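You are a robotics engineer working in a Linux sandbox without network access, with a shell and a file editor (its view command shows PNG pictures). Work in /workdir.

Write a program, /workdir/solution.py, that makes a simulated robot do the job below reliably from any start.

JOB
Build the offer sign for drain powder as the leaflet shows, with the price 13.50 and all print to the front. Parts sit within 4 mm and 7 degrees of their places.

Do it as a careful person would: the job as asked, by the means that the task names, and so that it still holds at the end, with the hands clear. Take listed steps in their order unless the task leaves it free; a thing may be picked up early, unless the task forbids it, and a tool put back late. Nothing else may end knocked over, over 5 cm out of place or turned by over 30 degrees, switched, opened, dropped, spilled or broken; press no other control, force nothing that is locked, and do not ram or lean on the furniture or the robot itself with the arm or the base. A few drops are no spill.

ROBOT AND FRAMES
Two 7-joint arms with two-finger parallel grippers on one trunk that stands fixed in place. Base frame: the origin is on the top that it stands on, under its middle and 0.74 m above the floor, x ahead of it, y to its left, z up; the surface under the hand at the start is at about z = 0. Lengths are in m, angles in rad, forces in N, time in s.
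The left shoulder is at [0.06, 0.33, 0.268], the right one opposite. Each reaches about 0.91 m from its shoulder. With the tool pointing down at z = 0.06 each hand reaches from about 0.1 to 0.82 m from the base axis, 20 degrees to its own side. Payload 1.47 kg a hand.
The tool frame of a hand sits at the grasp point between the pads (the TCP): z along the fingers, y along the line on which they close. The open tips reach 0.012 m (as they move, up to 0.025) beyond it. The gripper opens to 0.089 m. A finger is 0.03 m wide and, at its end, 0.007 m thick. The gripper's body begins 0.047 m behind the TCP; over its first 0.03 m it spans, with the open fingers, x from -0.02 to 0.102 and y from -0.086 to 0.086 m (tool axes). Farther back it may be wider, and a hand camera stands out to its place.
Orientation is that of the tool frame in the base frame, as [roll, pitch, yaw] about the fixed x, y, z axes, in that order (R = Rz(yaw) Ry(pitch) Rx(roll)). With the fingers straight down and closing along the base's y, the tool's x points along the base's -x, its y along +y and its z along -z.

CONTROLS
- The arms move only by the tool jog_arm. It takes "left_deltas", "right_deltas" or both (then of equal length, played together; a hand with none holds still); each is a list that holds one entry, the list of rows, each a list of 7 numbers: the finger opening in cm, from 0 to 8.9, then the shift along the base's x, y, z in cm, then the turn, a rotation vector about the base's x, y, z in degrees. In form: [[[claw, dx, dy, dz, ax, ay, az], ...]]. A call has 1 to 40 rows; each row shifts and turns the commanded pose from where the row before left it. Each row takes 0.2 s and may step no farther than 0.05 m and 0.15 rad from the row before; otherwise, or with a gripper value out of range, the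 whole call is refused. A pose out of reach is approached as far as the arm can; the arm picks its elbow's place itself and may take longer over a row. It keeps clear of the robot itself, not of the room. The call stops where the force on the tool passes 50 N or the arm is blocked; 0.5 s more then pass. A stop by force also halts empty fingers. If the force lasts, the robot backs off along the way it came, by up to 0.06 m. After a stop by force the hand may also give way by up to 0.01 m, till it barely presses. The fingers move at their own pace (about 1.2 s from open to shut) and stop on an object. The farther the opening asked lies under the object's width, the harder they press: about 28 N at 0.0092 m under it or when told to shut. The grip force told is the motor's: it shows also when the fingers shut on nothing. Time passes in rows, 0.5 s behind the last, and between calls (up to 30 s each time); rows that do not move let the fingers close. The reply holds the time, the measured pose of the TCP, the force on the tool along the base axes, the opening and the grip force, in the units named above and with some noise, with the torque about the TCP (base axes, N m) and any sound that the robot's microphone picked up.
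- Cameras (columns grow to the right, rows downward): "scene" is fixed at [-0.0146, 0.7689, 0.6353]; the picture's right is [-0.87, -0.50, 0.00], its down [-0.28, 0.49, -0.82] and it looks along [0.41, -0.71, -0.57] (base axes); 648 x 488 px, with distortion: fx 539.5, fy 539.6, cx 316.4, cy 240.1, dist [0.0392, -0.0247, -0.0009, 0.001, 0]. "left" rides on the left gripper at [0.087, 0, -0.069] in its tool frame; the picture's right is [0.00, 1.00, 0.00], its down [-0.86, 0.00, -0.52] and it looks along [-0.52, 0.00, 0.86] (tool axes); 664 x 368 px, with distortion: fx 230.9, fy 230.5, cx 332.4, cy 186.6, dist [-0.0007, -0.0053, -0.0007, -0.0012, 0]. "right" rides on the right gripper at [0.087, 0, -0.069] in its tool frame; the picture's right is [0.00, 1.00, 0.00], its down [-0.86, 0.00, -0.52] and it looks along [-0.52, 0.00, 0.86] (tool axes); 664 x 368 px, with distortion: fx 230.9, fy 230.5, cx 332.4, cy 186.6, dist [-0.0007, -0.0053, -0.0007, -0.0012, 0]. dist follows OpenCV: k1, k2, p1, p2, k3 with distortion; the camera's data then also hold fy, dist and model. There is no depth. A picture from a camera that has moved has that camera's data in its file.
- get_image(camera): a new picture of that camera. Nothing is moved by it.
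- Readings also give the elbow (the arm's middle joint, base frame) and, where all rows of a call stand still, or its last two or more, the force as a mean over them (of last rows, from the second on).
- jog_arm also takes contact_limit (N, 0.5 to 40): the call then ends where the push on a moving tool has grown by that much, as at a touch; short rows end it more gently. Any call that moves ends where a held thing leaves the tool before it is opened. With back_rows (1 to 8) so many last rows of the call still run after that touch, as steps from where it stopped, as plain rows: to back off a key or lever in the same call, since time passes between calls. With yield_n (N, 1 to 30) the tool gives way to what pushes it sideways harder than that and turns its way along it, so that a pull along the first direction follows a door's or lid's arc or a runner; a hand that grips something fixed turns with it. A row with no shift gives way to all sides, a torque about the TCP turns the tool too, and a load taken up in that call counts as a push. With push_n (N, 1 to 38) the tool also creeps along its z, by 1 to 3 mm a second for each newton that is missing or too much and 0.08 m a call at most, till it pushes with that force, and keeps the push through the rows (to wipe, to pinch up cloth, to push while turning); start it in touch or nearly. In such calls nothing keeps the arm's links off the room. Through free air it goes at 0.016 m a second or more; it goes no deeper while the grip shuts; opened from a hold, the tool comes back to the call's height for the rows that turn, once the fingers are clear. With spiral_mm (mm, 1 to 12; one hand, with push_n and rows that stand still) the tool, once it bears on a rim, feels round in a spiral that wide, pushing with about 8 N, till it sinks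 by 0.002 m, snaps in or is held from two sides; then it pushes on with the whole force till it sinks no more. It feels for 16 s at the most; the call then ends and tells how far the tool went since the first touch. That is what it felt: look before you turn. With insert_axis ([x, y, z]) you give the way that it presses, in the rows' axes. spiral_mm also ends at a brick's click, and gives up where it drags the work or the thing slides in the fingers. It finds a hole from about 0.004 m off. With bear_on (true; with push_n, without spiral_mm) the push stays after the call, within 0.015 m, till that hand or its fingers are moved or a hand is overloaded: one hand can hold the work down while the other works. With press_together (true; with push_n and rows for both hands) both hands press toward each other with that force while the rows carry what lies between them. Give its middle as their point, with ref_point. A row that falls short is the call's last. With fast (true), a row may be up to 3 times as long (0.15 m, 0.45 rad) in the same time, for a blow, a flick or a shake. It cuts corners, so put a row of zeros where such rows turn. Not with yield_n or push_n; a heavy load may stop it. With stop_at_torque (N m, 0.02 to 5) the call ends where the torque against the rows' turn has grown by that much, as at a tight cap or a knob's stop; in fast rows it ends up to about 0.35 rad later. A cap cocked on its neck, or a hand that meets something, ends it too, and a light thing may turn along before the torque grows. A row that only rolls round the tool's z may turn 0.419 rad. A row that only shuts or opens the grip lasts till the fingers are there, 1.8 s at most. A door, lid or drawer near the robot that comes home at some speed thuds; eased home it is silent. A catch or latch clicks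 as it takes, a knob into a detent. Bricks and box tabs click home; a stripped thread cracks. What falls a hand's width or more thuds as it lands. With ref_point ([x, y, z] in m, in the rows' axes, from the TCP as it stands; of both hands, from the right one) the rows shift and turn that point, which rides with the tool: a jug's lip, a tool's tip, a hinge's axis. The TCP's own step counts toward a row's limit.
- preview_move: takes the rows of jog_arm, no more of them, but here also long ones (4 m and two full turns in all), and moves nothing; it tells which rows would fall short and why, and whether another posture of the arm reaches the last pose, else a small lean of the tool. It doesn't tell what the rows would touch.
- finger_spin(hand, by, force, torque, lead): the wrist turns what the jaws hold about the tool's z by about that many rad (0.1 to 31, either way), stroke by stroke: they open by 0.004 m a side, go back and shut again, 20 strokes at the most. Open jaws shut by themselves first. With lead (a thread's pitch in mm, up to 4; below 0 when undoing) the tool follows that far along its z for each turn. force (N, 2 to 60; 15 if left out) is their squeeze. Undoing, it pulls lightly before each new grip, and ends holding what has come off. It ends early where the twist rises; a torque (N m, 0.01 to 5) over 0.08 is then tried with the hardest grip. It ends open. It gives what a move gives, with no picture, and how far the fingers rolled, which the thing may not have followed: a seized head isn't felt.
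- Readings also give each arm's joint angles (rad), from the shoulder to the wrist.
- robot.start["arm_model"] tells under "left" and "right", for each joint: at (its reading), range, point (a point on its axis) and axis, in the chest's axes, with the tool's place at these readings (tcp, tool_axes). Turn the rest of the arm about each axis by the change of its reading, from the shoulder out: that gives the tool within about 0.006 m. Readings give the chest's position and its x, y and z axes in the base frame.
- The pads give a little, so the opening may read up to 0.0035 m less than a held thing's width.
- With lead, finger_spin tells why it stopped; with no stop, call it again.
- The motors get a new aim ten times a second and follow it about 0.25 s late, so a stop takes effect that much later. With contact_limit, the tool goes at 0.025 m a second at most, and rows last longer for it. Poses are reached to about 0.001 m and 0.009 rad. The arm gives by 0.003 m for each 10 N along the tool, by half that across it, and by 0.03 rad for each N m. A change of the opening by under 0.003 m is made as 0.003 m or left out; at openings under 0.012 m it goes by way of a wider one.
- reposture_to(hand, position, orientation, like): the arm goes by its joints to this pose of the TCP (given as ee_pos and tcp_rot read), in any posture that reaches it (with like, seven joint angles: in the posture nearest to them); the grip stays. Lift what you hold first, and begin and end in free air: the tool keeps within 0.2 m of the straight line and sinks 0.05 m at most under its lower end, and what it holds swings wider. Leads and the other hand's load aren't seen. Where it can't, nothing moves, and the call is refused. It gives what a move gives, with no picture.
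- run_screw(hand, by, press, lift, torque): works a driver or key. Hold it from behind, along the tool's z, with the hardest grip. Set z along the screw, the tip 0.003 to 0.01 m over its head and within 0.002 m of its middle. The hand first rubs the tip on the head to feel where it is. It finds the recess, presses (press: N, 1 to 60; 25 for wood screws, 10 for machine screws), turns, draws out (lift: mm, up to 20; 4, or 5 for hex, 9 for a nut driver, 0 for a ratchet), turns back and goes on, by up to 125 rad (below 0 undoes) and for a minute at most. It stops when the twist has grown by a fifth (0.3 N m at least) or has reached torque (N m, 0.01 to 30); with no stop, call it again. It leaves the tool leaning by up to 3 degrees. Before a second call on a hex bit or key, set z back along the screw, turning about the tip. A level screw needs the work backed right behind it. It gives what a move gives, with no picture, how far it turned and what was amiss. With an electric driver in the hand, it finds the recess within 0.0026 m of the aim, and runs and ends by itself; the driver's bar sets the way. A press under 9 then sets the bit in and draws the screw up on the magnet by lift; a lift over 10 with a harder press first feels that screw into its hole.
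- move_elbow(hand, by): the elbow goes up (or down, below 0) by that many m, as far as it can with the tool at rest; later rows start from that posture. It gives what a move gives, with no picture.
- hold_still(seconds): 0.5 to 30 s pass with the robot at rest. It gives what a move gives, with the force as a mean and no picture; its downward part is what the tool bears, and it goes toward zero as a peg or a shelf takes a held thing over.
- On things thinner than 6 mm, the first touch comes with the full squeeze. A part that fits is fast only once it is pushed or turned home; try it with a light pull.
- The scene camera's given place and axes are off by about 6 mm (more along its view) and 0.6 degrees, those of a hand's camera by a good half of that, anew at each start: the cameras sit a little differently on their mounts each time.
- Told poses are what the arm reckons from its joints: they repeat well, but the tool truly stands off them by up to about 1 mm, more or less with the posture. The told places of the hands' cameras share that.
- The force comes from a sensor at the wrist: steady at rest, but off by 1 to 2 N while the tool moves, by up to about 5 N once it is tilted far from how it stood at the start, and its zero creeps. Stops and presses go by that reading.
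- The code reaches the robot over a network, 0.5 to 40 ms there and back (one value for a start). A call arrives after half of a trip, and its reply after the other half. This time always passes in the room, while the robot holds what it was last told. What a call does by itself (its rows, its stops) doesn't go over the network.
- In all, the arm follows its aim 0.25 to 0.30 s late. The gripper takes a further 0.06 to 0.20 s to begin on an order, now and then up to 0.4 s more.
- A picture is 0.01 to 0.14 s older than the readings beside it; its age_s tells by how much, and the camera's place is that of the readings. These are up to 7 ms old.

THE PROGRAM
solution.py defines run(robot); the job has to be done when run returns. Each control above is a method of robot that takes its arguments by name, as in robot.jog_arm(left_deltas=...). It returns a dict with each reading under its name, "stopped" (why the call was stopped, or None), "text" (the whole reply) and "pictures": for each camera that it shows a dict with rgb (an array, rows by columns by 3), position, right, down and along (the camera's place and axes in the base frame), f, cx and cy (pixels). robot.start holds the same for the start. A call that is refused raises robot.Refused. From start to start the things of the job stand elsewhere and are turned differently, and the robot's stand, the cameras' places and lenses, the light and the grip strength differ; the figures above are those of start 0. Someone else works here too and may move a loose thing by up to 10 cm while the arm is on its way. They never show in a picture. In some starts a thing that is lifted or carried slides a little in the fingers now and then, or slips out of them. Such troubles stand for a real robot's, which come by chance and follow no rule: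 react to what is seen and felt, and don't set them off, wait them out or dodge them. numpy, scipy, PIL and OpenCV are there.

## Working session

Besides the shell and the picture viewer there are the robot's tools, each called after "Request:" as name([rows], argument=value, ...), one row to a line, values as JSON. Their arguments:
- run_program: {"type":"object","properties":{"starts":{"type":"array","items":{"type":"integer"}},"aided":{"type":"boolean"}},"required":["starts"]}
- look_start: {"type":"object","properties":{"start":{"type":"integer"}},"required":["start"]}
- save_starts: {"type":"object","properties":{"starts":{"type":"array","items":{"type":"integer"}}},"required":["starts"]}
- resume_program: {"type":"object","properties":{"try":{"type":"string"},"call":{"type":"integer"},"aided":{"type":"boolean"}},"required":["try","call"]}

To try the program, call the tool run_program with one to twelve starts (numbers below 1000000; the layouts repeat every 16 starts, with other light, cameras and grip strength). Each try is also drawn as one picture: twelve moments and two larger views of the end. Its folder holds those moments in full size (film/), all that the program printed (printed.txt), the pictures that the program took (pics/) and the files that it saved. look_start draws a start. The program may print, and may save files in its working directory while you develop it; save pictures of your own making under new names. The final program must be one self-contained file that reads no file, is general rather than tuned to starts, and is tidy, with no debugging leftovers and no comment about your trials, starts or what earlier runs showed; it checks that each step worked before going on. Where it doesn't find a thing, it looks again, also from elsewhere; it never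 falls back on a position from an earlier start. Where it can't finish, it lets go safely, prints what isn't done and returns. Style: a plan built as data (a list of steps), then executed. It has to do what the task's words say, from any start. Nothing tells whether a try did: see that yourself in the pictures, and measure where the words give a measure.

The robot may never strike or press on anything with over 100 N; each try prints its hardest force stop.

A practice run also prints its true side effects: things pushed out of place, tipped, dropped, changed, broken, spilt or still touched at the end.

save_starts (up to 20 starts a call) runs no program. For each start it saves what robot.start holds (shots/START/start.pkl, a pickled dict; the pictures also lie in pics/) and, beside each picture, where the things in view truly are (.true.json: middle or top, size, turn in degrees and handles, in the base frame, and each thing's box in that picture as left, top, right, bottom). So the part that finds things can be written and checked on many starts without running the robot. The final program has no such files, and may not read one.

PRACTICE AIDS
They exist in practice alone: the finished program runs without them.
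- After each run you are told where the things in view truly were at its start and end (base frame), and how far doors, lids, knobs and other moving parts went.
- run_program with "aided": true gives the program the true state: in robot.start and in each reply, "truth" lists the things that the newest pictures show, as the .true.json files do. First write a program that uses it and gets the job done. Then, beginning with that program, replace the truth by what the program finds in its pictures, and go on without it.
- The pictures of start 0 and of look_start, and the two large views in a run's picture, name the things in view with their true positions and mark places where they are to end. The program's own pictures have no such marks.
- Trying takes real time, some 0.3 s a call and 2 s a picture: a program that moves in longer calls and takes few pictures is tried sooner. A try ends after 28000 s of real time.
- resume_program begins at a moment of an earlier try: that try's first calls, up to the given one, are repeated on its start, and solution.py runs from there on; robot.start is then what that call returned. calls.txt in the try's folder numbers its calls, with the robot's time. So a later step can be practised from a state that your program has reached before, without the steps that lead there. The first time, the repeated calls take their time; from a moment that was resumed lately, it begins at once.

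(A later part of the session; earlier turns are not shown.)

```bash
cd /workdir; cat dev/p3_vision.py dev/p3b_fallen.py
```

```text
# ---------------------------------------------------------------- pictures

HELD_BLUR = 0.002


def ramp(values, low, high):
    return np.clip((values - low) / (high - low), 0, 1)


def lookup(image, pixels):
    """An image's values between its pixels, for any array of (column, row)."""
    flat = pixels.reshape(-1, 2).astype(np.float32)
    count = len(flat)
    flat = np.vstack([flat, np.zeros((-count % 1000 or 1000, 2), np.float32)]).reshape(-1, 1000, 2)
    values = cv2.remap(image, flat, None, cv2.INTER_LINEAR, borderMode=cv2.BORDER_REPLICATE)
    return values.reshape(-1, *image.shape[2:])[:count].reshape(pixels.shape[:-1] + image.shape[2:])


class Shot:
    """A picture of a hand's camera, in colours relative to the table's, and the robot at that time."""

    def __init__(self, picture, arm):
        self.lens, self.arm = picture, arm
        axes = np.transpose([picture[name] for name in ("right", "down", "along")])
        self.told = frame(picture["position"], Rotation.from_matrix(axes).as_rotvec())
        self.drift = np.eye(4)
        self.tools = {each: each.pose for each in arm.rig.arms.values()}
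        self.robot = [block for each in self.tools for block in each.blocks()
                      if distances(self.told[None, :3, 3], [block])[0] > 0.01] + TRUNK
        self.image = cv2.GaussianBlur(picture["rgb"].astype(np.float32), (0, 0), 0.6)
        self.white = self._table_colour()
        self.image /= self.white

    def _table_colour(self):
        spots = np.mgrid[0:0.55:0.01, -0.6:0.6:0.01, 0:1].reshape(3, -1).T
        pixels, seen = self.sight(spots)
        weights = np.linalg.norm(spots[seen] - self.camera[:3, 3], axis=1) ** -2.0
        colours = lookup(self.image, pixels[seen]) + 1
        plain = colours.max(axis=1) < 1.5 * colours.min(axis=1)
        order = np.flatnonzero(plain)[colours[plain].sum(axis=1).argsort()]
        share = np.cumsum(weights[order]) / max(weights[order].sum(), 1e-9)
        usual = colours[order[(share > 0.5) & (share < 0.8)]]
        return np.median(usual if len(usual) else self.image.reshape(-1, 3) + 1, axis=0)

    @property
    def camera(self):
        return self.told @ self.arm.mount @ self.drift

    def pose_of(self, thing):
        """Where a body or a hand was when the picture was taken."""
        if isinstance(thing, Arm):
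            return self.tools[thing]
        return thing.place if thing.parent is None else self.pose_of(thing.parent) @ thing.place

    def project(self, points):
        """Pixels and depths of points."""
        local = apply(inverse(self.camera), points)
        depth = local[..., 2]
        x, y = (np.clip(local[..., k] / np.maximum(depth, 1e-3), -2.5, 2.5) for k in (0, 1))
        k1, k2, p1, p2, k3 = self.lens.get("dist", np.zeros(5))
        r2 = x * x + y * y
        radial = 1 + r2 * (k1 + r2 * (k2 + r2 * k3))
        bent_x = x * radial + 2 * p1 * x * y + p2 * (r2 + 2 * x * x)
        bent_y = y * radial + p1 * (r2 + 2 * y * y) + 2 * p2 * x * y
        pixels = np.stack([self.lens["f"] * bent_x + self.lens["cx"],
                           self.lens.get("fy", self.lens["f"]) * bent_y + self.lens["cy"]], axis=-1)
        return pixels, np.where(r2 < 4.5, depth, -1.0)

    def sight(self, points, bodies=()):
        """Pixels of points, and which of them the picture shows past the robot and these bodies."""
        pixels, depth = self.project(points)
        rows, columns = self.image.shape[:2]
        seen = (depth > 0.02) & (pixels > 4).all(axis=1) & (pixels < (columns - 5, rows - 24)).all(axis=1)
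        blocks = self.robot + [(pose, half + HELD_BLUR * isinstance(body.parent, Arm))
                               for body in bodies for pose, half in body.blocks(self.pose_of(body))]
        seen[seen] = ~hidden(self.camera[:3, 3], points[seen], blocks)
        return pixels, seen


class Trace(NamedTuple):
    """Points on a body's edges, and where a picture shows those edges."""
    shot: Shot
    body: Body
    points: np.ndarray
    normals: np.ndarray
    found: np.ndarray
    lengths: np.ndarray
    strengths: np.ndarray
    axes: np.ndarray

    def errors(self):
        pixels = self.shot.project(apply(self.shot.pose_of(self.body), self.points))[0]
        return ((pixels - self.found) * self.normals).sum(axis=1)

    def matched(self):
        """For each point, the length of edge that the picture bears out, in pixels."""
        return self.lengths * (np.abs(self.errors()) < 1) * ramp(self.strengths, 0, 0.3)


def trace(shot, body, bodies, reach):
    """Searches across a body's edges, so many pixels far, for steps in the picture."""
    pose = shot.pose_of(body)
    start, end, *faces = body.edges.transpose(1, 0, 2)
    view = apply(inverse(pose), shot.camera[:3, 3]) - (start + end) / 2
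    distance = np.linalg.norm(view, axis=1)
    least, most = np.sort([(view * face).sum(axis=1) / distance for face in faces], axis=0)
    clear = ((most > 0.03) & (least < 0.03)) | ((least > 0.25) & (reach < 2))
    length = np.linalg.norm(end - start, axis=1)
    pixel = distance / shot.lens["f"]
    counts = np.where(clear & (length > 4 * pixel), np.maximum((length / pixel - 4) // 3, 1), 0).astype(int)
    edge = np.repeat(np.arange(len(counts)), counts)
    rank = np.arange(len(edge)) - np.repeat(np.cumsum(counts) - counts, counts) - (counts[edge] - 1) / 2
    stride = (3 * pixel / length)[edge, None] * (end - start)[edge]
    points = (start + end)[edge] / 2 + rank[:, None] * stride

    pixels, seen = shot.sight(apply(pose, points), bodies)
    points, pixels = points[seen], pixels[seen]
    along = shot.project(apply(pose, points + stride[seen]))[0] - pixels
    lengths = np.linalg.norm(along, axis=1) + 1e-9
    along /= lengths[:, None]
    normals = along[:, ::-1] * (1, -1)
    offsets = np.arange(-reach - 0.75, reach + 0.8, 0.25)
    probes = (pixels[:, None, None] + offsets[:, None, None] * normals[:, None, None]
              + np.array([-1, 0, 1])[:, None] * along[:, None, None])
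    profiles = lookup(shot.image, probes).mean(axis=2)
    steps, offsets = np.linalg.norm(profiles[:, 4:] - profiles[:, :-4], axis=2), offsets[3:-3]
    before, here, after = steps[:, :-2], steps[:, 1:-1], steps[:, 2:]
    peaks = np.where((here > before) & (here >= after), here * np.exp(-(offsets / reach) ** 2), 0)
    best = np.arange(len(points)), peaks.argmax(axis=1)
    bend = np.minimum(before[best] - 2 * here[best] + after[best], -1e-6)
    shifts = offsets[best[1]] + np.clip(0.125 * (before[best] - after[best]) / bend, -0.25, 0.25)
    strengths = np.where(peaks[best] > 0, ramp(here[best], 0.025, 0.13), 0)
    return Trace(shot, body, points, normals, pixels + shifts[:, None] * normals, lengths, strengths,
                 np.abs(stride[seen]).argmax(axis=1))


class Unknown:
    """A pose that a fit may change: owner.name, by about these amounts along and about its own axes."""

    def __init__(self, owner, name, millimetres, degrees, anchor=None):
        self.owner, self.name = owner, name
        self.spread = np.r_[np.ones(3) * millimetres / 1000, np.ones(3) * np.radians(degrees)] + 1e-6
        self.anchor = self.value if anchor is None else anchor

    @property
    def value(self):
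        return getattr(self.owner, self.name)

    def axes(self, shot, body):
        """Its frame in the room and the way it shifts the body in the shot; None if it doesn't."""
        if isinstance(self.owner, Body):
            return (shot.pose_of(self.owner), 1) if body.rides_on(self.owner) else None
        return (shot.camera, -1) if self.owner in (shot, shot.arm) else None


def fit(shots, traced, unknowns, bodies, reaches):
    """Changes the unknowns till the traced bodies' edges lie on the steps in the pictures."""
    stiffness = np.concatenate([unknown.spread for unknown in unknowns]) ** -2.0
    for reach in reaches:
        traces = [trace(shot, body, bodies, reach) for shot in shots for body in traced]
        for _ in range(3):
            strays = np.concatenate([twist(inverse(each.anchor) @ each.value) for each in unknowns])
            matrix, pull = np.diag(stiffness), -stiffness * strays
            for each in traces:
                shot, errors = each.shot, each.errors()
                weights = (each.strengths ** 2 * np.minimum(each.lengths / 3, 1) / 0.6
                           / (1 + (errors / max(0.35, reach / 4)) ** 2))
                points = apply(shot.pose_of(each.body), each.points)
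                local = apply(inverse(shot.camera), points)
                inward = -(each.normals * local[:, :2]).sum(axis=1) / local[:, 2]
                gradient = (np.c_[each.normals, inward] * shot.lens["f"] / local[:, 2:]) @ shot.camera[:3, :3].T
                slopes = np.zeros((len(points), len(stiffness)))
                for k, unknown in enumerate(unknowns):
                    if found := unknown.axes(shot, each.body):
                        pose, sign = found
                        moments = np.cross(points - pose[:3, 3], gradient)
                        slopes[:, 6 * k:6 * k + 6] = sign * np.c_[gradient @ pose[:3, :3], moments @ pose[:3, :3]]
                matrix += slopes.T @ (weights[:, None] * slopes)
                pull -= slopes.T @ (weights * errors)
            for unknown, step in zip(unknowns, np.linalg.solve(matrix, pull).reshape(-1, 6)):
                setattr(unknown.owner, unknown.name, unknown.value @ frame(step[:3], step[3:]))


def outline_match(shots, body, bodies):
    """The share of a body's outline that the pictures bear out, and its length in view, in pixels."""
    traces = [trace(shot, body, bodies, 2) for shot in shots]
    in_view = sum(each.lengths.sum() for each in traces)
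    return sum(each.matched().sum() for each in traces) / max(in_view, 1), in_view


def least_match(shot, traced, bodies):
    """The share of the outlines that a picture bears out: of the edges along or across, whichever is less."""
    traces = [trace(shot, body, bodies, 2) for body in traced]
    matched, lengths, axes = map(np.concatenate, zip(*[(each.matched(), each.lengths, each.axes) for each in traces]))
    return min(matched[axes == axis].sum() / (lengths[axes == axis].sum() + 3)
               for axis in (0, 1 if traced[0].thick else 2))


def surface_colours(shot, body, bodies):
    """Colours at spots on a body's faces, the area of each in pixels, and its box's colour."""
    spots, areas, names = [], [], []
    grid = np.mgrid[-0.75:0.76:0.25, -0.75:0.76:0.25].reshape(2, -1).T
    for box in body.boxes:
        pose, half = box.block(shot.pose_of(body))
        view = apply(inverse(pose), shot.camera[:3, 3])
        for axis in range(3):
            face = np.insert(grid, axis, np.sign(view[axis]), axis=1) * half
            height = max(abs(view[axis]) - half[axis], 0)
            area = 4 * np.delete(half, axis).prod() / len(grid) * shot.lens["f"] ** 2
            spots.append(apply(pose, face))
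            areas.append(area * height / np.linalg.norm(view - face, axis=1) ** 3)
            names += [box.colour] * len(grid)
    pixels, seen = shot.sight(np.vstack(spots), bodies)
    return lookup(shot.image, pixels[seen]), np.concatenate(areas)[seen], np.array(names)[seen]


def likeness(colours, name):
    """From 0 to 1, how well colours go by a name."""
    light = colours.mean(axis=-1)
    red, green, blue = np.moveaxis(np.log(colours + 0.02), -1, 0)
    warm, sunny = red - green, green - blue
    plain = ramp(np.abs(warm), 0.5, 0.25) * ramp(np.abs(sunny), 0.5, 0.25)
    if name == "red":
        return ramp(warm, 0.3, 0.6) * ramp(sunny - warm, 0, -0.3)
    if name == "yellow":
        return ramp(np.maximum(warm, sunny), 0.25, 0.5)
    if name == "printed":
        return ramp(np.abs(warm + 0.03), 0.06, 0.14)
    if name == "dark":
        return plain * ramp(light, 0.7, 0.55)
    if name == "table":
        return plain * ramp(light, 0.55, 0.72) * ramp(light, 1.27, 1.15)
    return plain * ramp(light, 0.45, 0.62)


def colour_match(shots, body, bodies):
    """How well the pictures show a body's colours where it is thought to be; a half if it is unseen."""
    colours, areas, names = map(np.concatenate, zip(*[surface_colours(shot, body, bodies) for shot in shots]))
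    matches = []
    for name in {box.colour for box in body.boxes}:
        weights = np.minimum(areas[names == name], 10)
        matches.append((weights @ likeness(colours[names == name], name) + 2.5) / (weights.sum() + 5))
    return min(matches)


CELL = 0.004
FIELD = np.moveaxis(np.mgrid[-0.16:0.7:CELL, -0.76:0.76:CELL], 0, -1)


def plan_view(shots, height, colour, bodies):
    """Maps of a level plane: how well each cell is seen, and that times a colour, bare table and sharp steps."""
    spots = np.insert(FIELD.reshape(-1, 2), 2, height, axis=1)
    maps = np.zeros((4, len(spots)), np.float32)
    for shot in shots:
        pixels, seen = shot.sight(spots, bodies)
        view = shot.camera[:3, 3] - spots[seen]
        weights = (view[:, 2] / np.linalg.norm(view, axis=1)) ** 3
        colours = lookup(shot.image, pixels)
        green = np.log(colours[:, 1] + 0.05).reshape(FIELD.shape[:2])
        steps = ramp(np.hypot(*np.gradient(green)).ravel()[seen], 0.07, 0.25)
        maps[:, seen] += weights * [np.ones(len(view)), likeness(colours[seen], colour),
                                    likeness(colours[seen], "table"), steps]
    taken = [TRUNK[1]] + [body.blocks()[0] for body in bodies if body.parent is None]
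    maps[:, distances(spots * (1, 1, 0) + (0, 0, 0.01), taken) < 0.012] = 0
    return maps.reshape(-1, *FIELD.shape[:2])


def candidates(shots, body, bodies, count):
    """The poses, up to a half turn, where the table shows the most of a patch like the body's foot."""
    foot = body.boxes[0]
    weight, coloured, bare, steps = plan_view(shots, foot.top, foot.colour, bodies)
    yaws = np.radians(np.arange(0, 180, 5))
    span = int(np.hypot(foot.width, foot.depth) / 2 / CELL) + 6
    dx, dy = np.mgrid[-span:span + 1, -span:span + 1] * CELL
    scores = np.ones((len(yaws), *weight.shape), np.float32)
    for score, yaw in zip(scores, yaws):
        outside = np.maximum(np.abs(dx * np.cos(yaw) + dy * np.sin(yaw)) - foot.width / 2,
                             np.abs(dy * np.cos(yaw) - dx * np.sin(yaw)) - foot.depth / 2)
        for region, wanted, power in [(outside < 0, 0.3 * coloured + 0.7 * (weight - bare), 3),
                                      ((outside > 0) & (outside < 0.014), bare, 1),
                                      (np.abs(outside) < 0.7 * CELL, steps, 1)]:
            kernel = np.float32(region / region.sum())
            score *= (cv2.filter2D(wanted, -1, kernel) / (cv2.filter2D(weight, -1, kernel) + 0.04)) ** power
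    poses, least = [], max(0.02, 0.3 * scores.max())
    for _ in range(count):
        turn, row, column = np.unravel_index(scores.argmax(), scores.shape)
        if scores[turn, row, column] > least:
            poses.append(frame((*FIELD[row, column], 0), (0, 0, yaws[turn])))
        scores[:, np.linalg.norm(FIELD - FIELD[row, column], axis=2) < 0.02] = 0
    return poses


def seek_leaflet(shots, bodies):
    """The block of a sheet, facing the robot, that covers the most printed paper; None if there is too little."""
    cell = 0.0125
    grid = np.moveaxis(np.mgrid[0.01:0.25:0.02, 0:0.95:cell, -0.8:0.8:cell], 0, -1)[..., [1, 2, 0]]
    printed, brush = np.zeros(grid.shape), np.ones((25, 25))
    for shot in shots:
        light = np.log(shot.image[..., 1] + 0.1)
        ink = cv2.morphologyEx(light, cv2.MORPH_BLACKHAT, brush)
        paper = ramp(light + ink, 0.1, 0.2) * cv2.dilate(ramp(ink, 0.15, 0.4), brush)
        pixels, seen = shot.sight(grid.reshape(-1, 3), bodies)
        weights = seen * (lookup(paper, pixels) - 0.3) / np.maximum(shot.project(grid)[1].ravel(), 0.2) ** 3
        printed += (grid - shot.camera[:3, 3]) * weights.reshape(*grid.shape[:3], 1) / len(shots)
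    best, block = 0.4, None
    for yaw in np.radians(np.arange(-135, -44, 3)):
        sheet, scores = frame(turn=(0, 0, yaw)) @ SHEET_LEAN, 0
        for layer, up in zip(printed @ sheet[:3, 1], grid[:, 0, 0, 2] / sheet[2, 2]):
            line = apply(sheet, np.linspace((-SHEET.width / 2, 0, up), (SHEET.width / 2, 0, up), 100))
            kernel = np.histogram2d(*line[:, :2].T, 45, [(-22.5 * cell, 22.5 * cell)] * 2)[0] / 100 / len(grid)
            scores = scores + cv2.filter2D(layer, -1, kernel, borderType=cv2.BORDER_CONSTANT)
        if scores.max() > best:
            foot = grid[0].reshape(-1, 3)[scores.argmax()] * (1, 1, 0)
            best, block = scores.max(), SHEET.block(frame(foot) @ sheet)
    return block


def slide_misfits(before, after, part, slides):
    """How unlike two pictures show the top of a thin part in the fingers, had it sunk by each of these lengths."""
    width, _, height = part.size
    near = np.sign(apply(inverse(after.pose_of(part)), after.camera[:3, 3])[0])
    corner = np.array([near * min(width / 2, 0.04), 0, height])
    line = np.vstack([np.linspace((-near * width / 2, 0, height), corner, 60),
                      np.linspace(corner, corner - (0, 0, 0.015 * (width < 0.08)), 20)])
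    misfits = np.zeros(len(slides))
    for aside in (-0.001, 0, 0.001):
        points = line + (0, aside, 0)
        pixels = before.project(apply(before.pose_of(part), points))[0]
        sunk = after.project(apply(after.pose_of(part), points - slides[:, None, None] * (0, 0, 1)))[0]
        weights = np.linalg.norm(np.gradient(pixels, axis=0), axis=1) * (pixels[:, 1] < len(before.image) - 28)
        change = (np.log(lookup(after.image, sunk) * after.white + 10)
                  - np.log(lookup(before.image, pixels) * before.white + 10))
        change -= np.clip(np.median(change[:, weights > 0], axis=1, keepdims=True), -0.25, 0.25)
        misfits += np.minimum(np.abs(change).mean(axis=2), 0.5) @ weights
    return misfits


def bridge_contrast(shots, head, bodies):
    """How much lighter the middle of the head's front row is than that of its slotted back row."""
    spots = np.array([(x, y, head.boxes[0].top) for y in (TILE_ROW, CARD_ROW) for x in (-0.003, 0, 0.003)])
    contrast = 0.0
    for shot in shots:
        pixels, seen = shot.sight(apply(shot.pose_of(head), spots), bodies)
        if seen.all():
            front, back = lookup(shot.image, pixels)[:, 0].reshape(2, 3).mean(axis=1)
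            contrast += np.log((front + 0.02) / (back + 0.02))
    return contrast


GLYPHS = """
    ..####.. ...##... .#####.. .#####.. .######. ######## ..####..
    .##..##. ..###... .#...##. .#...##. .##..... ......## .##..##.
    .##..##. ...##... .....##. .....##. .##..... .....##. .##..##.
    ##....## ...##... .....##. .....##. .#####.. .....##. .##..##.
    ##....## ...##... ....##.. ..####.. .....##. ....##.. ..####..
    ##....## ...##... ....##.. .....##. ......## ....##.. .##..##.
    ##....## ...##... ...##... ......## ......## ...##... ##....##
    .##..##. ...##... ..##.... ......## ......## ...##... ##....##
    .##..##. ...##... .##..... .#...##. .#...##. ..##.... .##..##.
    ..####.. ..####.. .######. .#####.. .#####.. ..##.... ..####..
"""
FIGURES = "0123578"
LEGIBLE = 0.5


def best_correlation(values, shapes, shading):
    """The best correlation of values with any of the shapes, leaving out what the rows of shading explain."""
    columns, shading = np.vstack([values, shapes]).T, np.vstack([np.ones(len(values)), shading]).T
    columns = columns - shading @ np.linalg.lstsq(shading, columns, rcond=None)[0]
    lengths = np.linalg.norm(columns, axis=0) + 1e-9
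    return (columns[:, 0] @ columns[:, 1:] / lengths[1:]).max() / (lengths[0] + 0.03 * np.sqrt(len(values)))


def figure_scores(shot, tile, bodies, share=0.9):
    """How like each of the figures a tile's front is; None if the picture doesn't show this share of the print well."""
    z, x = np.mgrid[0.0635:0.002:-0.001, -0.0135:0.014:0.001]
    spots = apply(shot.pose_of(tile), np.c_[x.ravel(), np.full(x.size, -0.0026), z.ravel()])
    pixels, seen = shot.sight(spots, bodies)
    pixels, seen = pixels.reshape(*x.shape, 2), seen.reshape(x.shape)
    if seen[:46].mean() < share or cv2.contourArea(np.float32(pixels[[0, 0, -1, -1], [0, -1, -1, 0]])) < 160:
        return None
    ink = -np.log(lookup(shot.image, pixels[seen])[:, 1] + 0.05)
    cells = np.array([[[mark == "#" for mark in row] for row in line.split()] for line in GLYPHS.split("\n")[1:-1]])
    scores = []
    for glyph in np.float32(cells.transpose(1, 0, 2)):
        shape = cv2.GaussianBlur(np.pad(cv2.resize(glyph, (22, 40)), ((3, 19), (3, 3))), (0, 0), 1.5)
        shapes = [np.roll(shape, shift, (0, 1))[seen] for shift in itertools.product(range(-3, 4), repeat=2)]
        scores.append(best_correlation(ink, shapes, z[seen]))
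    return np.array(scores)


# The light patches of the cards' print: left, right, bottom and top in mm, and how light they are.
CARD_PRINT = {"drain powder card": [(-25, 25, 31, 47, 1), (-43, 43, 16, 26, 0.7)],
              "offer card": [(-90, 90, -10, 76, 1), (-68, -8, 84, 116, 0.7), (10, 68, 85, 113, 0.6)]}


def card_score(shot, card, bodies):
    """How like its print a card's front is, up to 1; 0 if the picture doesn't show enough of it."""
    (width, depth, height), pose = card.size * 1000, shot.pose_of(card)
    z, x = np.mgrid[4:height - 3:2, 4 - width / 2:width / 2 - 3:2].reshape(2, -1)
    pixels, seen = shot.sight(apply(pose, np.c_[x, np.full(len(x), -depth / 2 - 0.1), z] / 1000), bodies)
    view = apply(inverse(pose), shot.camera[:3, 3]) - card.middle
    if -view[1] < 0.4 * np.linalg.norm(view) or seen.mean() < 0.3:
        return 0
    light, x, z = np.log(lookup(shot.image[..., 1], pixels[seen]) + 0.05), x[seen], z[seen]
    shapes = [sum(level * ramp(np.minimum(x + dx - left, right - x - dx), -2, 2)
                  * ramp(np.minimum(z + dz - low, high - z - dz), -2, 2)
                  for left, right, low, high, level in CARD_PRINT[card.name])
              for dx, dz in itertools.product((-3, 0, 3), (-4, -2, 0, 2, 4))]
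    return best_correlation(light, shapes, [x, z])


# ---------------------------------------------------------------- fallen parts

WAYS = np.radians(np.arange(0, 180, 22.5))
RESTS = Rotation.from_rotvec([(0, 0, 0), (np.pi / 2, 0, 0), (0, np.pi / 2, 0)])


def strange_steps(shot, colour, bodies, fixtures):
    """Maps, one for each of the WAYS, of the sharp steps beside a colour that no known thing accounts for;
    and a map of where known things leave room for any."""
    rows, columns = shot.image.shape[:2]
    down, right = np.mgrid[0:rows:2, 0:columns:2].reshape(2, -1)
    rays = np.c_[right - shot.lens["cx"], down - shot.lens["cy"], np.full(len(down), shot.lens["f"])]
    eye, rays = shot.camera[:3, 3], rays @ shot.camera[:3, :3].T
    ground = eye + rays * eye[2] / np.maximum(-rays[:, 2:], 1)
    plain = {"dark", "red"} - {colour}
    blocks = [box.block(body.pose) for body in bodies for box in body.boxes if box.colour not in plain]
    free = (distances(ground, [TABLE]) < 0.001) & (down < rows - 24)
    free[free] = ~hidden(eye, ground[free], [*blocks, *fixtures, *shot.robot])
    free = cv2.resize(np.uint8(free).reshape((rows + 1) // 2, -1), (columns, rows), interpolation=cv2.INTER_NEAREST)
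    for body in bodies:
        pixels = np.int32(shot.project(apply(body.pose, trace(shot, body, bodies, 1.5).points))[0].round())
        free[pixels[:, 1], pixels[:, 0]] = 0
    free = cv2.erode(free, np.ones((5, 5)), borderValue=0)
    down, right = np.mgrid[-6:7, -6:7]
    slopes = []
    for way in WAYS:
        across, along = right * np.cos(way) + down * np.sin(way), down * np.cos(way) - right * np.sin(way)
        kernel = across * (np.exp(-across ** 2 / 1.2) - 0.05 * np.exp(-across ** 2 / 9)) * np.exp(-along ** 2 / 12)
        slopes.append(np.abs(cv2.filter2D(shot.image, -1, kernel / np.abs(kernel).sum()).mean(axis=2)))
    slopes = np.array(slopes)
    grain = max(np.median(slopes[:, free > 0]), 0.0015) if free.any() else 1
    sharpest = cv2.dilate(slopes.max(axis=0), np.ones((7, 7)))
    beside = cv2.dilate(np.float32(likeness(shot.image, colour)), np.ones((5, 5)))
    steps = ramp(slopes, 3.5 * grain, 8 * grain) * ramp(slopes / (sharpest + 1e-9), 0.45, 0.7)
    return np.float32(steps * free * beside), free


def outline_sums(shot, maps, part, turns, middles):
    """For many poses of a part, the sum along its outline of maps, one for each of the WAYS."""
    start, end, *faces = part.edges[:12].transpose(1, 0, 2)
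    start, end = start - part.middle, end - part.middle
    view = np.einsum("nij,ni->nj", turns, shot.camera[:3, 3] - middles)[:, None] - (start + end) / 2
    poses, edges = np.nonzero(((view * faces[0]).sum(axis=2) > 0) != ((view * faces[1]).sum(axis=2) > 0))
    first, last = (shot.project(np.einsum("nij,nj->ni", turns[poses], corners[edges]) + middles[poses])[0]
                   for corners in (start, end))
    along = last - first
    ways = np.int32(np.round(np.arctan2(-along[:, 0], along[:, 1]) / WAYS[1])) % len(WAYS)
    pixels = np.int32(first[:, None] + np.linspace(0.06, 0.94, 8)[:, None] * along[:, None] + 0.5)
    pixels = np.clip(pixels, 0, np.array(maps.shape[:0:-1]) - 1)
    means = maps[ways[:, None], pixels[..., 1], pixels[..., 0]].mean(axis=1)
    return np.bincount(poses, means * np.linalg.norm(along, axis=1), len(turns))


def resting_guesses(shots, steps, part, bodies, chance, count=60000):
    """Random turns and middles of a part at rest on the table or a thing, mostly where two pictures show steps."""
    ground, spots, crowding = np.insert(FIELD.reshape(-1, 2), 2, 0, axis=1), [], []
    for pose, half in [TABLE, *(body.blocks()[0] for body in bodies if body.thick)]:
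        level = ground + (0, 0, pose[2, 3] + half[2])
        over, crowds = distances(level, [(pose, half)]) < 0.01, []
        for shot, maps in zip(shots, steps):
            pixels, seen = shot.sight(level + (0, 0, 0.012))
            marks = np.float32(lookup(maps.max(axis=0), pixels) * seen).reshape(FIELD.shape[:2])
            crowds.append(cv2.GaussianBlur(marks, (0, 0), part.size.max() / 4 / CELL).ravel()[over])
        spots.append(level[over])
        crowding.append(np.sort(crowds, axis=0)[-2])
    odds = np.float64(np.concatenate(crowding)) ** 2 + 1e-12
    leans = Rotation.from_rotvec(chance.normal(0, 0.4, (count, 3)) * chance.random((count, 1)) ** 2)
    yaws = Rotation.from_rotvec(chance.uniform(0, np.pi, (count, 1)) * (0, 0, 1))
    turns = (leans * yaws * RESTS[chance.choice(3, count, p=(0.2, 0.6, 0.2))]).as_matrix()
    middles = chance.choice(np.vstack(spots), count, p=odds / odds.sum())
    middles[:, 2] += np.abs(turns[:, 2]) @ part.size / 2
    return turns, middles


def fallen_poses(shots, part, bodies, fixtures):
    """Poses, however turned, in which a part's outline follows the most of the steps that nothing accounts for."""
    chance = np.random.default_rng(0)
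    steps, rooms = zip(*[strange_steps(shot, part.boxes[0].colour, bodies, fixtures) for shot in shots])
    turns, middles = resting_guesses(shots, steps, part, bodies, chance)
    for blur, kept in [(4, 600), (3, 400), (2, 300), (1.5, 200), (1, 100), (0.7, 12)]:
        brush, scores = np.ones((2 * int(blur / 1.4) + 1,) * 2), 0
        for shot, maps, room in zip(shots, steps, rooms):
            wide = np.array([cv2.GaussianBlur(cv2.dilate(each, brush), (0, 0), 0.7 * blur) for each in maps])
            wide[:, [0, -1]] = wide[..., [0, -1]] = 0
            scores = scores + outline_sums(shot, wide - 0.12 * room, part, turns, middles)
        order = np.argsort(-scores)
        kinds = np.c_[middles / 0.012, 2.5 * np.abs(turns).reshape(-1, 9)][order].round()
        order = np.repeat(order[np.sort(np.unique(kinds, axis=0, return_index=True)[1])[:kept]], 12000 // kept)
        leaders = np.diff(order, prepend=-1) != 0
        stir = chance.normal(0, 0.0012 * blur, (len(order), 6)) * ~leaders[:, None]
        turns = Rotation.from_rotvec(2.5 * stir[:, 3:] / part.size.max()).as_matrix() @ turns[order]
        middles = middles[order] + stir[:, :3]
        middles[:, 2] = np.maximum(middles[:, 2], np.abs(turns[:, 2]) @ part.size / 2)
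    return [frame(middle, turn) @ frame(-part.middle)
            for middle, turn in zip(middles[leaders], Rotation.from_matrix(turns[leaders]).as_rotvec())]


def dot_contrast(shot, head, bodies):
    """How much more print a picture shows high up on the head's front than low down; 0 if it doesn't show that."""
    width, depth, height = head.size
    up, across = np.mgrid[0.1:0.9:31j, -1:1:5j]
    spots = np.stack([np.hstack([0.005 * across, 0.42 * width * across]), np.full((31, 10), -depth / 2 - 1e-4),
                      np.hstack([up, up]) * height], axis=2)
    pose = shot.pose_of(head)
    pixels, seen = shot.sight(apply(pose, spots.reshape(-1, 3)), bodies)
    view = apply(inverse(pose), shot.camera[:3, 3]) - head.middle
    seen = seen.reshape(31, 10)
    if -view[1] < 0.45 * np.linalg.norm(view) or min(seen[:7, :5].mean(), seen[-7:, :5].mean()) < 0.8:
        return 0
    light = np.log(lookup(shot.image[..., 1], pixels) + 0.05).reshape(31, 10)
    ink = np.abs(light - np.median(light[:, 5:][seen[:, 5:]])) * seen
    return ink[-7:, :5].mean() - ink[:7, :5].mean()


def print_match(shot, part, bodies):
    """How clearly a picture shows a part's print where its pose has it; above LEGIBLE if there is no doubt."""
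    if part.name in CARD_PRINT:
        return card_score(shot, part, bodies)
    if part.name.startswith("figure"):
        scores = figure_scores(shot, part, bodies, 0.6)
        return 0 if scores is None else scores[FIGURES.index(part.name[-1])]
    return 3 * dot_contrast(shot, part, bodies) if part.name == "head" else 0
```

```bash
cd /workdir; cat dev/p3c_scene.py
```

```text
# ---------------------------------------------------------------- the table

WIDE, NARROW = (12, 8, 5, 3, 2), (3, 2, 1.5, 1.5)
NUDGES = np.array([(0, 0, 0), (8, 0, 0), (-8, 0, 0), (16, 0, 0), (-16, 0, 0), (0, 8, 0), (0, -8, 0)]) / 1000
FOUND = 0.45


def on_table(body, millimetres=10, degrees=6):
    return Unknown(body, "place", (millimetres, millimetres, 0), (0, 0, degrees))


def near_table(body):
    """Leaves room for the error of the arm that carries the camera."""
    return Unknown(body, "place", (3 if body.thick else 0.3, 3, 0.7), (0.12, 0.12, 2), levelled(body.place))


def in_its_play(body, seat):
    """Leaves room for a part's play in its seat, about halfway between there and where it was last seen."""
    off = twist(inverse(seat) @ body.place) / 2
    return Unknown(body, "place", 0.4, (0.6, 0.6, 1.5), seat @ frame(off[:3], off[3:]))


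def look_alikes(part, pose):
    """The pose and, since a thick part is nearly square from its ends, its quarter rolls."""
    return [pose @ part.about_middle((k * np.pi / 2, 0, 0)) for k in range(4 if part.thick else 1)]


def drifts(shots):
    """How far each camera may be from its told place: less once its mount is measured."""
    unknowns = []
    for shot in shots:
        shot.drift = np.eye(4)
        unknowns.append(Unknown(shot, "drift", *((0.4, 0.04) if shot.arm.calibrated else (4, 0.4))))
    return unknowns


class Scene:
    """What is known of the things on the table."""

    def __init__(self):
        self.kit = make_kit()
        self.wobbly = {}
        self.leaflet = None

    @property
    def bodies(self):
        return [body for body in self.kit.values() if body.located]

    def blocks(self, but=None):
        """The blocks of all that stands on the table."""
        return [block for body in self.bodies if body is not but and body.root.parent is None
                for block in body.blocks()]

    def load_of(self, body):
        """The body and all that rides on it."""
        return [each for each in self.kit.values() if each.rides_on(body)]

    def rating(self, shots, body):
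        """From 0 to 1, how well the pictures bear out a body with its load."""
        bodies = self.bodies
        outline, in_view = outline_match(shots, body, bodies)
        parts = [colour_match(shots, part, bodies) * (0.5 + 0.5 * outline_match(shots, part, bodies)[0])
                 for part in self.load_of(body) if part is not body]
        return (outline * ramp(in_view, 20, 60) * colour_match(shots, body, bodies)
                * (0.4 + 0.6 * np.mean(parts or [1])))

    def search(self, shots, body):
        """Seeks a body that stands on the table. Returns whether it was found."""
        foot = body.boxes[0]
        yaws = np.radians(np.arange(0, 360, 90 if foot.width == foot.depth else 180))
        shifts = (0, 0.012, -0.012) if body.name == "head" else (0,)
        best, best_pose = FOUND, body.place
        body.put(None)
        for pose in candidates(shots, body, self.bodies, 6):
            for yaw, shift in itertools.product(yaws, shifts):
                body.put(pose @ frame((shift, 0, 0), (0, 0, yaw)))
                fit(shots, [body], [on_table(body), *drifts(shots)], self.bodies, WIDE + NARROW[2:])
                rating = self.rating(shots, body)
                if body.name == "head":
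                    rating *= 1 if bridge_contrast(shots, body, self.bodies) >= 0 else 0.5
                if rating > best:
                    best, best_pose = rating, body.pose
            if best > 0.65:
                break
        body.put(best_pose)
        drifts(shots)
        return best > FOUND

    def settle(self, shots, but):
        """Fits the things that stand on the table to new pictures, as they may have been nudged."""
        bodies = self.bodies
        for body in bodies:
            if body.parent is None and body is not but:
                place, (match, in_view) = body.place, outline_match(shots, body, bodies)
                fit(shots, [body], [on_table(body)], bodies, NARROW if match > 0.7 else WIDE + NARROW[2:])
                if in_view < 200 or outline_match(shots, body, bodies)[0] < max(match, 0.6):
                    body.place = place
        if self.wobbly:
            fit(shots, self.wobbly, [in_its_play(*each) for each in self.wobbly.items()], bodies, (5, *NARROW))

    def search_fallen(self, shots, part):
        """Seeks a part that may lie anywhere and any way round; it is located afterwards if it was found."""
        if len(shots) < 2:
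            return
        bodies, fixtures = self.bodies, [beam(foot, foot + (0, 0, 0.03), 0.09)
                                         for foot in (arm.points[0] * (1, 1, 0) for arm in shots[0].tools)]
        if self.leaflet is not None:
            fixtures.append((self.leaflet[0], self.leaflet[1] + (0.02, 0.015, 0.01)))
        self.settle(shots, part)
        best, best_pose, others = 30, None, self.blocks()
        for _ in range(3):
            poses = fallen_poses(shots, part, bodies, fixtures)
            for pose in (each for found in poses for each in look_alikes(part, found)):
                part.put(pose)
                fit(shots, [part], [Unknown(part, "place", 4, 6)], [part, *bodies], (3, 2, *NARROW[1:]))
                match, in_view = outline_match(shots, part, [part, *bodies])
                if (match - 0.65) * in_view > best and distances([apply(part.pose, part.middle)], others)[0] > 0.001:
                    best, best_pose = (match - 0.65) * in_view, part.pose
            if best_pose is not None:
                break
            fixtures = [*fixtures, *((pose, half + 0.005) for pose, half in part.blocks(poses[0]))]
        part.put(best_pose)

    def read_print(self, shots, part):
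        """Turns a part's pose so that its front and its top agree with its print. Returns whether that was clear."""
        place, turns, contrasts = part.place, [part.about_middle(turn) for turn in np.pi * np.eye(4, 3, -1)], []
        for turn in turns:
            part.place = place @ turn
            contrasts.append(max(print_match(shot, part, self.bodies) for shot in shots))
        clear = max(contrasts) > LEGIBLE
        uprightness = np.round([(place @ turn)[2, 2] for turn in turns], 3)
        part.place = place @ turns[np.argmax(contrasts if clear else uprightness)]
        return clear or part.name == "post"

    def follow_loose(self, shots, part):
        """Fits a part that has shifted a little, lying squarely on something or leaning.
        Returns whether the pictures bear it out."""
        self.settle(shots, part)
        if part.parent:
            return self.shows_in_slot(shots, part)
        middle, things = apply(part.pose, part.middle), self.blocks(part)
        plumb = np.linspace(middle, middle * (1, 1, 0), 200)
        floor = plumb[distances(plumb, things) < 1e-5, 2].max(initial=0)
        guesses = []
        for rough in look_alikes(part, part.pose):
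            up = rough[2, :3]
            guesses.append((rough, 3, 4, True))
            for axis in np.eye(3)[np.abs(up) > 0.3]:
                square = part.about_middle(Rotation.align_vectors([up], [axis * np.sign(up)])[0].as_rotvec())
                pose = raised(rough @ square, floor + axis @ part.size / 2 - middle[2])
                across, along = np.eye(3)[((1 - axis) * part.size).argsort()[1:]]
                guesses += [(pose @ frame(shift), 3 - 2.7 * axis, 4 * axis, False)
                            for shift in (0 * axis, 0.01 * along, -0.01 * along, 0.005 * across, -0.005 * across)]
        best, best_pose = 10, None
        for (pose, *spreads, leaning), reaches in itertools.product(guesses, (NARROW, WIDE[1:] + NARROW[2:])):
            part.put(pose)
            fit(shots, [part], [Unknown(part, "place", *spreads)], self.bodies, reaches)
            match, in_view = outline_match(shots, part, self.bodies)
            if match < 0.6 or in_view < 100:
                continue
            if leaning:
                sunk = -min(gap_between(part.blocks(), things), edge_points(part.blocks(), 1)[:, 2].min()) - 0.001
                match -= 0.08 + 40 * max(sunk, 0) + 0.2 * (gap_between(part.blocks(), things) > 0.004)
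            if (match - 0.5) * in_view > best:
                best, best_pose = (match - 0.5) * in_view, part.pose
        part.put(best_pose)
        return part.located

    def shows_in_slot(self, shots, part):
        """Whether pictures of its faces show a part in the slot where it was stood; if not, it is lost."""
        views = [apply(inverse(part.pose), shot.camera[:3, 3]) - part.middle for shot in shots]
        shots = [shot for shot, view in zip(shots, views) if abs(view[1]) > 0.3 * np.linalg.norm(view)]
        place = part.place
        fit(shots, [part], [Unknown(part, "place", 1.5, 1.5)], self.bodies, (5, *NARROW))
        match, in_view = outline_match(shots, part, self.bodies)
        part.place = place
        if match < 0.6 or in_view < 50:
            part.put(None)
        return part.located

    def calibrate(self, shots, reaches=WIDE + NARROW):
        """Measures how the cameras sit on their hands, from several views of the located things."""
        standing = [body for body in self.bodies if body.parent is None]
        arms = list(dict.fromkeys(shot.arm for shot in shots))
        for arm in arms:
            arm.calibrated = True
        mounts = [Unknown(arm, "mount", (3, 3, 6), 0.4, np.eye(4)) for arm in arms]
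        fit(shots, standing, [*mounts, *drifts(shots), *map(on_table, standing)], self.bodies, reaches)

    def follow(self, shot, root):
        """Fits a thing that stands on the table to a new picture. Returns whether it is about where it was."""
        bodies, load = self.bodies, self.load_of(root)
        loose = [body for body in self.wobbly if body in load]
        traced = [root, *loose]
        best, before = 0.45, [body.place for body in traced]
        found = before
        for shift in NUDGES:
            for body, place in zip(traced, [before[0] @ frame(shift), *before[1:]]):
                body.place = place
            fit([shot], traced, [near_table(root)], bodies, (5, 3, 2))
            unknowns = [near_table(root)] + [in_its_play(body, self.wobbly[body]) for body in loose]
            fit([shot], traced, unknowns, bodies, NARROW)
            match = least_match(shot, traced, bodies) - 0.18 * shift.any()
            if match > best:
                best, found = match, [body.place for body in traced]
            if best > 0.75:
                break
        for body, place in zip(traced, found):
            body.place = place
        if least_match(shot, traced, bodies) < 0.45:
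            return False
        if root.name == "head" and bridge_contrast([shot], root, bodies) < -0.3:
            root.place = root.place @ HALF_TURN
        return True

    def follow_held(self, shot, part, slide, tilt):
        """Fits a thick part to a picture of the hand that holds it. Returns whether it has moved less than so far."""
        arm, pads, before = part.parent, Body("pads", []), part.pose
        middle = frame(apply(arm.pose, (0, 0, PAD_MIDDLE)) - before[:3, 3]) @ before
        best, found = 0.7, None
        for sunk, turned in itertools.product((0, 0.008, 0.016), (0, 0.15, -0.15)):
            if best < 0.9:
                pads.put(middle @ frame((0, 0, -sunk), (0, turned, 0)), arm)
                part.parent, part.place = pads, inverse(middle) @ before
                fit([shot], [part], [Unknown(pads, "place", (0.3, 0.3, 4), (0.2, 3, 0.2))], [], (16, *WIDE))
                match = outline_match([shot], part, [])[0]
                if match > best:
                    best, found = match, part.pose
        part.put(before if found is None else found, arm)
        change = twist(inverse(before) @ part.pose)
        return found is not None and abs(change[2]) < slide and abs(change[4]) < tilt

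    def has_slid(self, before, after, part):
        """Whether a part sits much lower in the fingers in one picture than in an earlier one."""
        if part.thick:
            return not self.follow_held(after, part, 0.007, 0.1)
        slides = np.arange(-0.002, 0.05, 0.001)
        misfits = slide_misfits(before, after, part, slides)
        return misfits[slides < 0.009].min() > 0.9 * misfits[slides > 0.015].min()

    def shows(self, shot, part):
        """Whether a picture shows a part, upright or leaning, in the slot where it is thought to be."""
        bodies, place, scores = self.bodies, part.place, []
        for lean in (0, -0.045, 0.045):
            part.place = place @ frame(turn=(lean, 0, 0))
            fit([shot], [part], [Unknown(part, "place", (0.4, 0.4, 0.6), (1, 0.4, 0.5))], bodies, NARROW[1:3])
            outline, in_view = outline_match([shot], part, bodies)
            colour = 0.5 if part.boxes[0].colour in ("white", "metal") else colour_match([shot], part, bodies)
            scores.append((outline + colour) * (in_view > 30))
        part.place = place
        return max(scores) > 1.05

    def shows_front(self, shot, part):
        """The same for a view from the front, in which the print of a card or a tile has to read right."""
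        if part.name in CARD_PRINT:
            return card_score(shot, part, self.bodies) > LEGIBLE
        if part.name.startswith("figure"):
            scores = figure_scores(shot, part, self.bodies)
            if scores is None or scores[FIGURES.index(part.name[-1])] < max(scores.max(), LEGIBLE):
                return False
        return self.shows(shot, part)

    def rename(self, body, name):
        self.kit[name] = self.kit.pop(body.name)
        body.name = name

    def read_figures(self, shot):
        """Names the tiles after their print. Returns whether that was clear."""
        tiles = self.load_of(self.kit["figure holder"])[1:]
        scores = [figure_scores(shot, tile, self.bodies) for tile in tiles]
        if any(each is None for each in scores):
            return False
        rows, columns = linear_sum_assignment(scores, maximize=True)
        if np.array(scores)[rows, columns].min() < LEGIBLE:
            return False
        for row, column in zip(rows, columns):
            self.rename(tiles[row], f"figure {FIGURES[column]}")
        return True

    def read_cards(self, shot):
        """Names the brown card for drain powder and the blue one for floor cleaner. Returns whether that was clear."""
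        cards = [body for body in self.bodies if body.boxes[0].colour == "printed"]
        warmth = []
        for card in cards:
            colours, areas, _ = surface_colours(shot, card, self.bodies)
            warmth.append(areas @ np.log((colours[:, 0] + 0.02) / (colours[:, 2] + 0.02)) / (areas.sum() + 20))
        if np.ptp(warmth) < 0.25:
            return False
        for k, name in zip(np.argsort(warmth), ("floor cleaner card", "drain powder card")):
            self.rename(cards[k], name)
        return True
```

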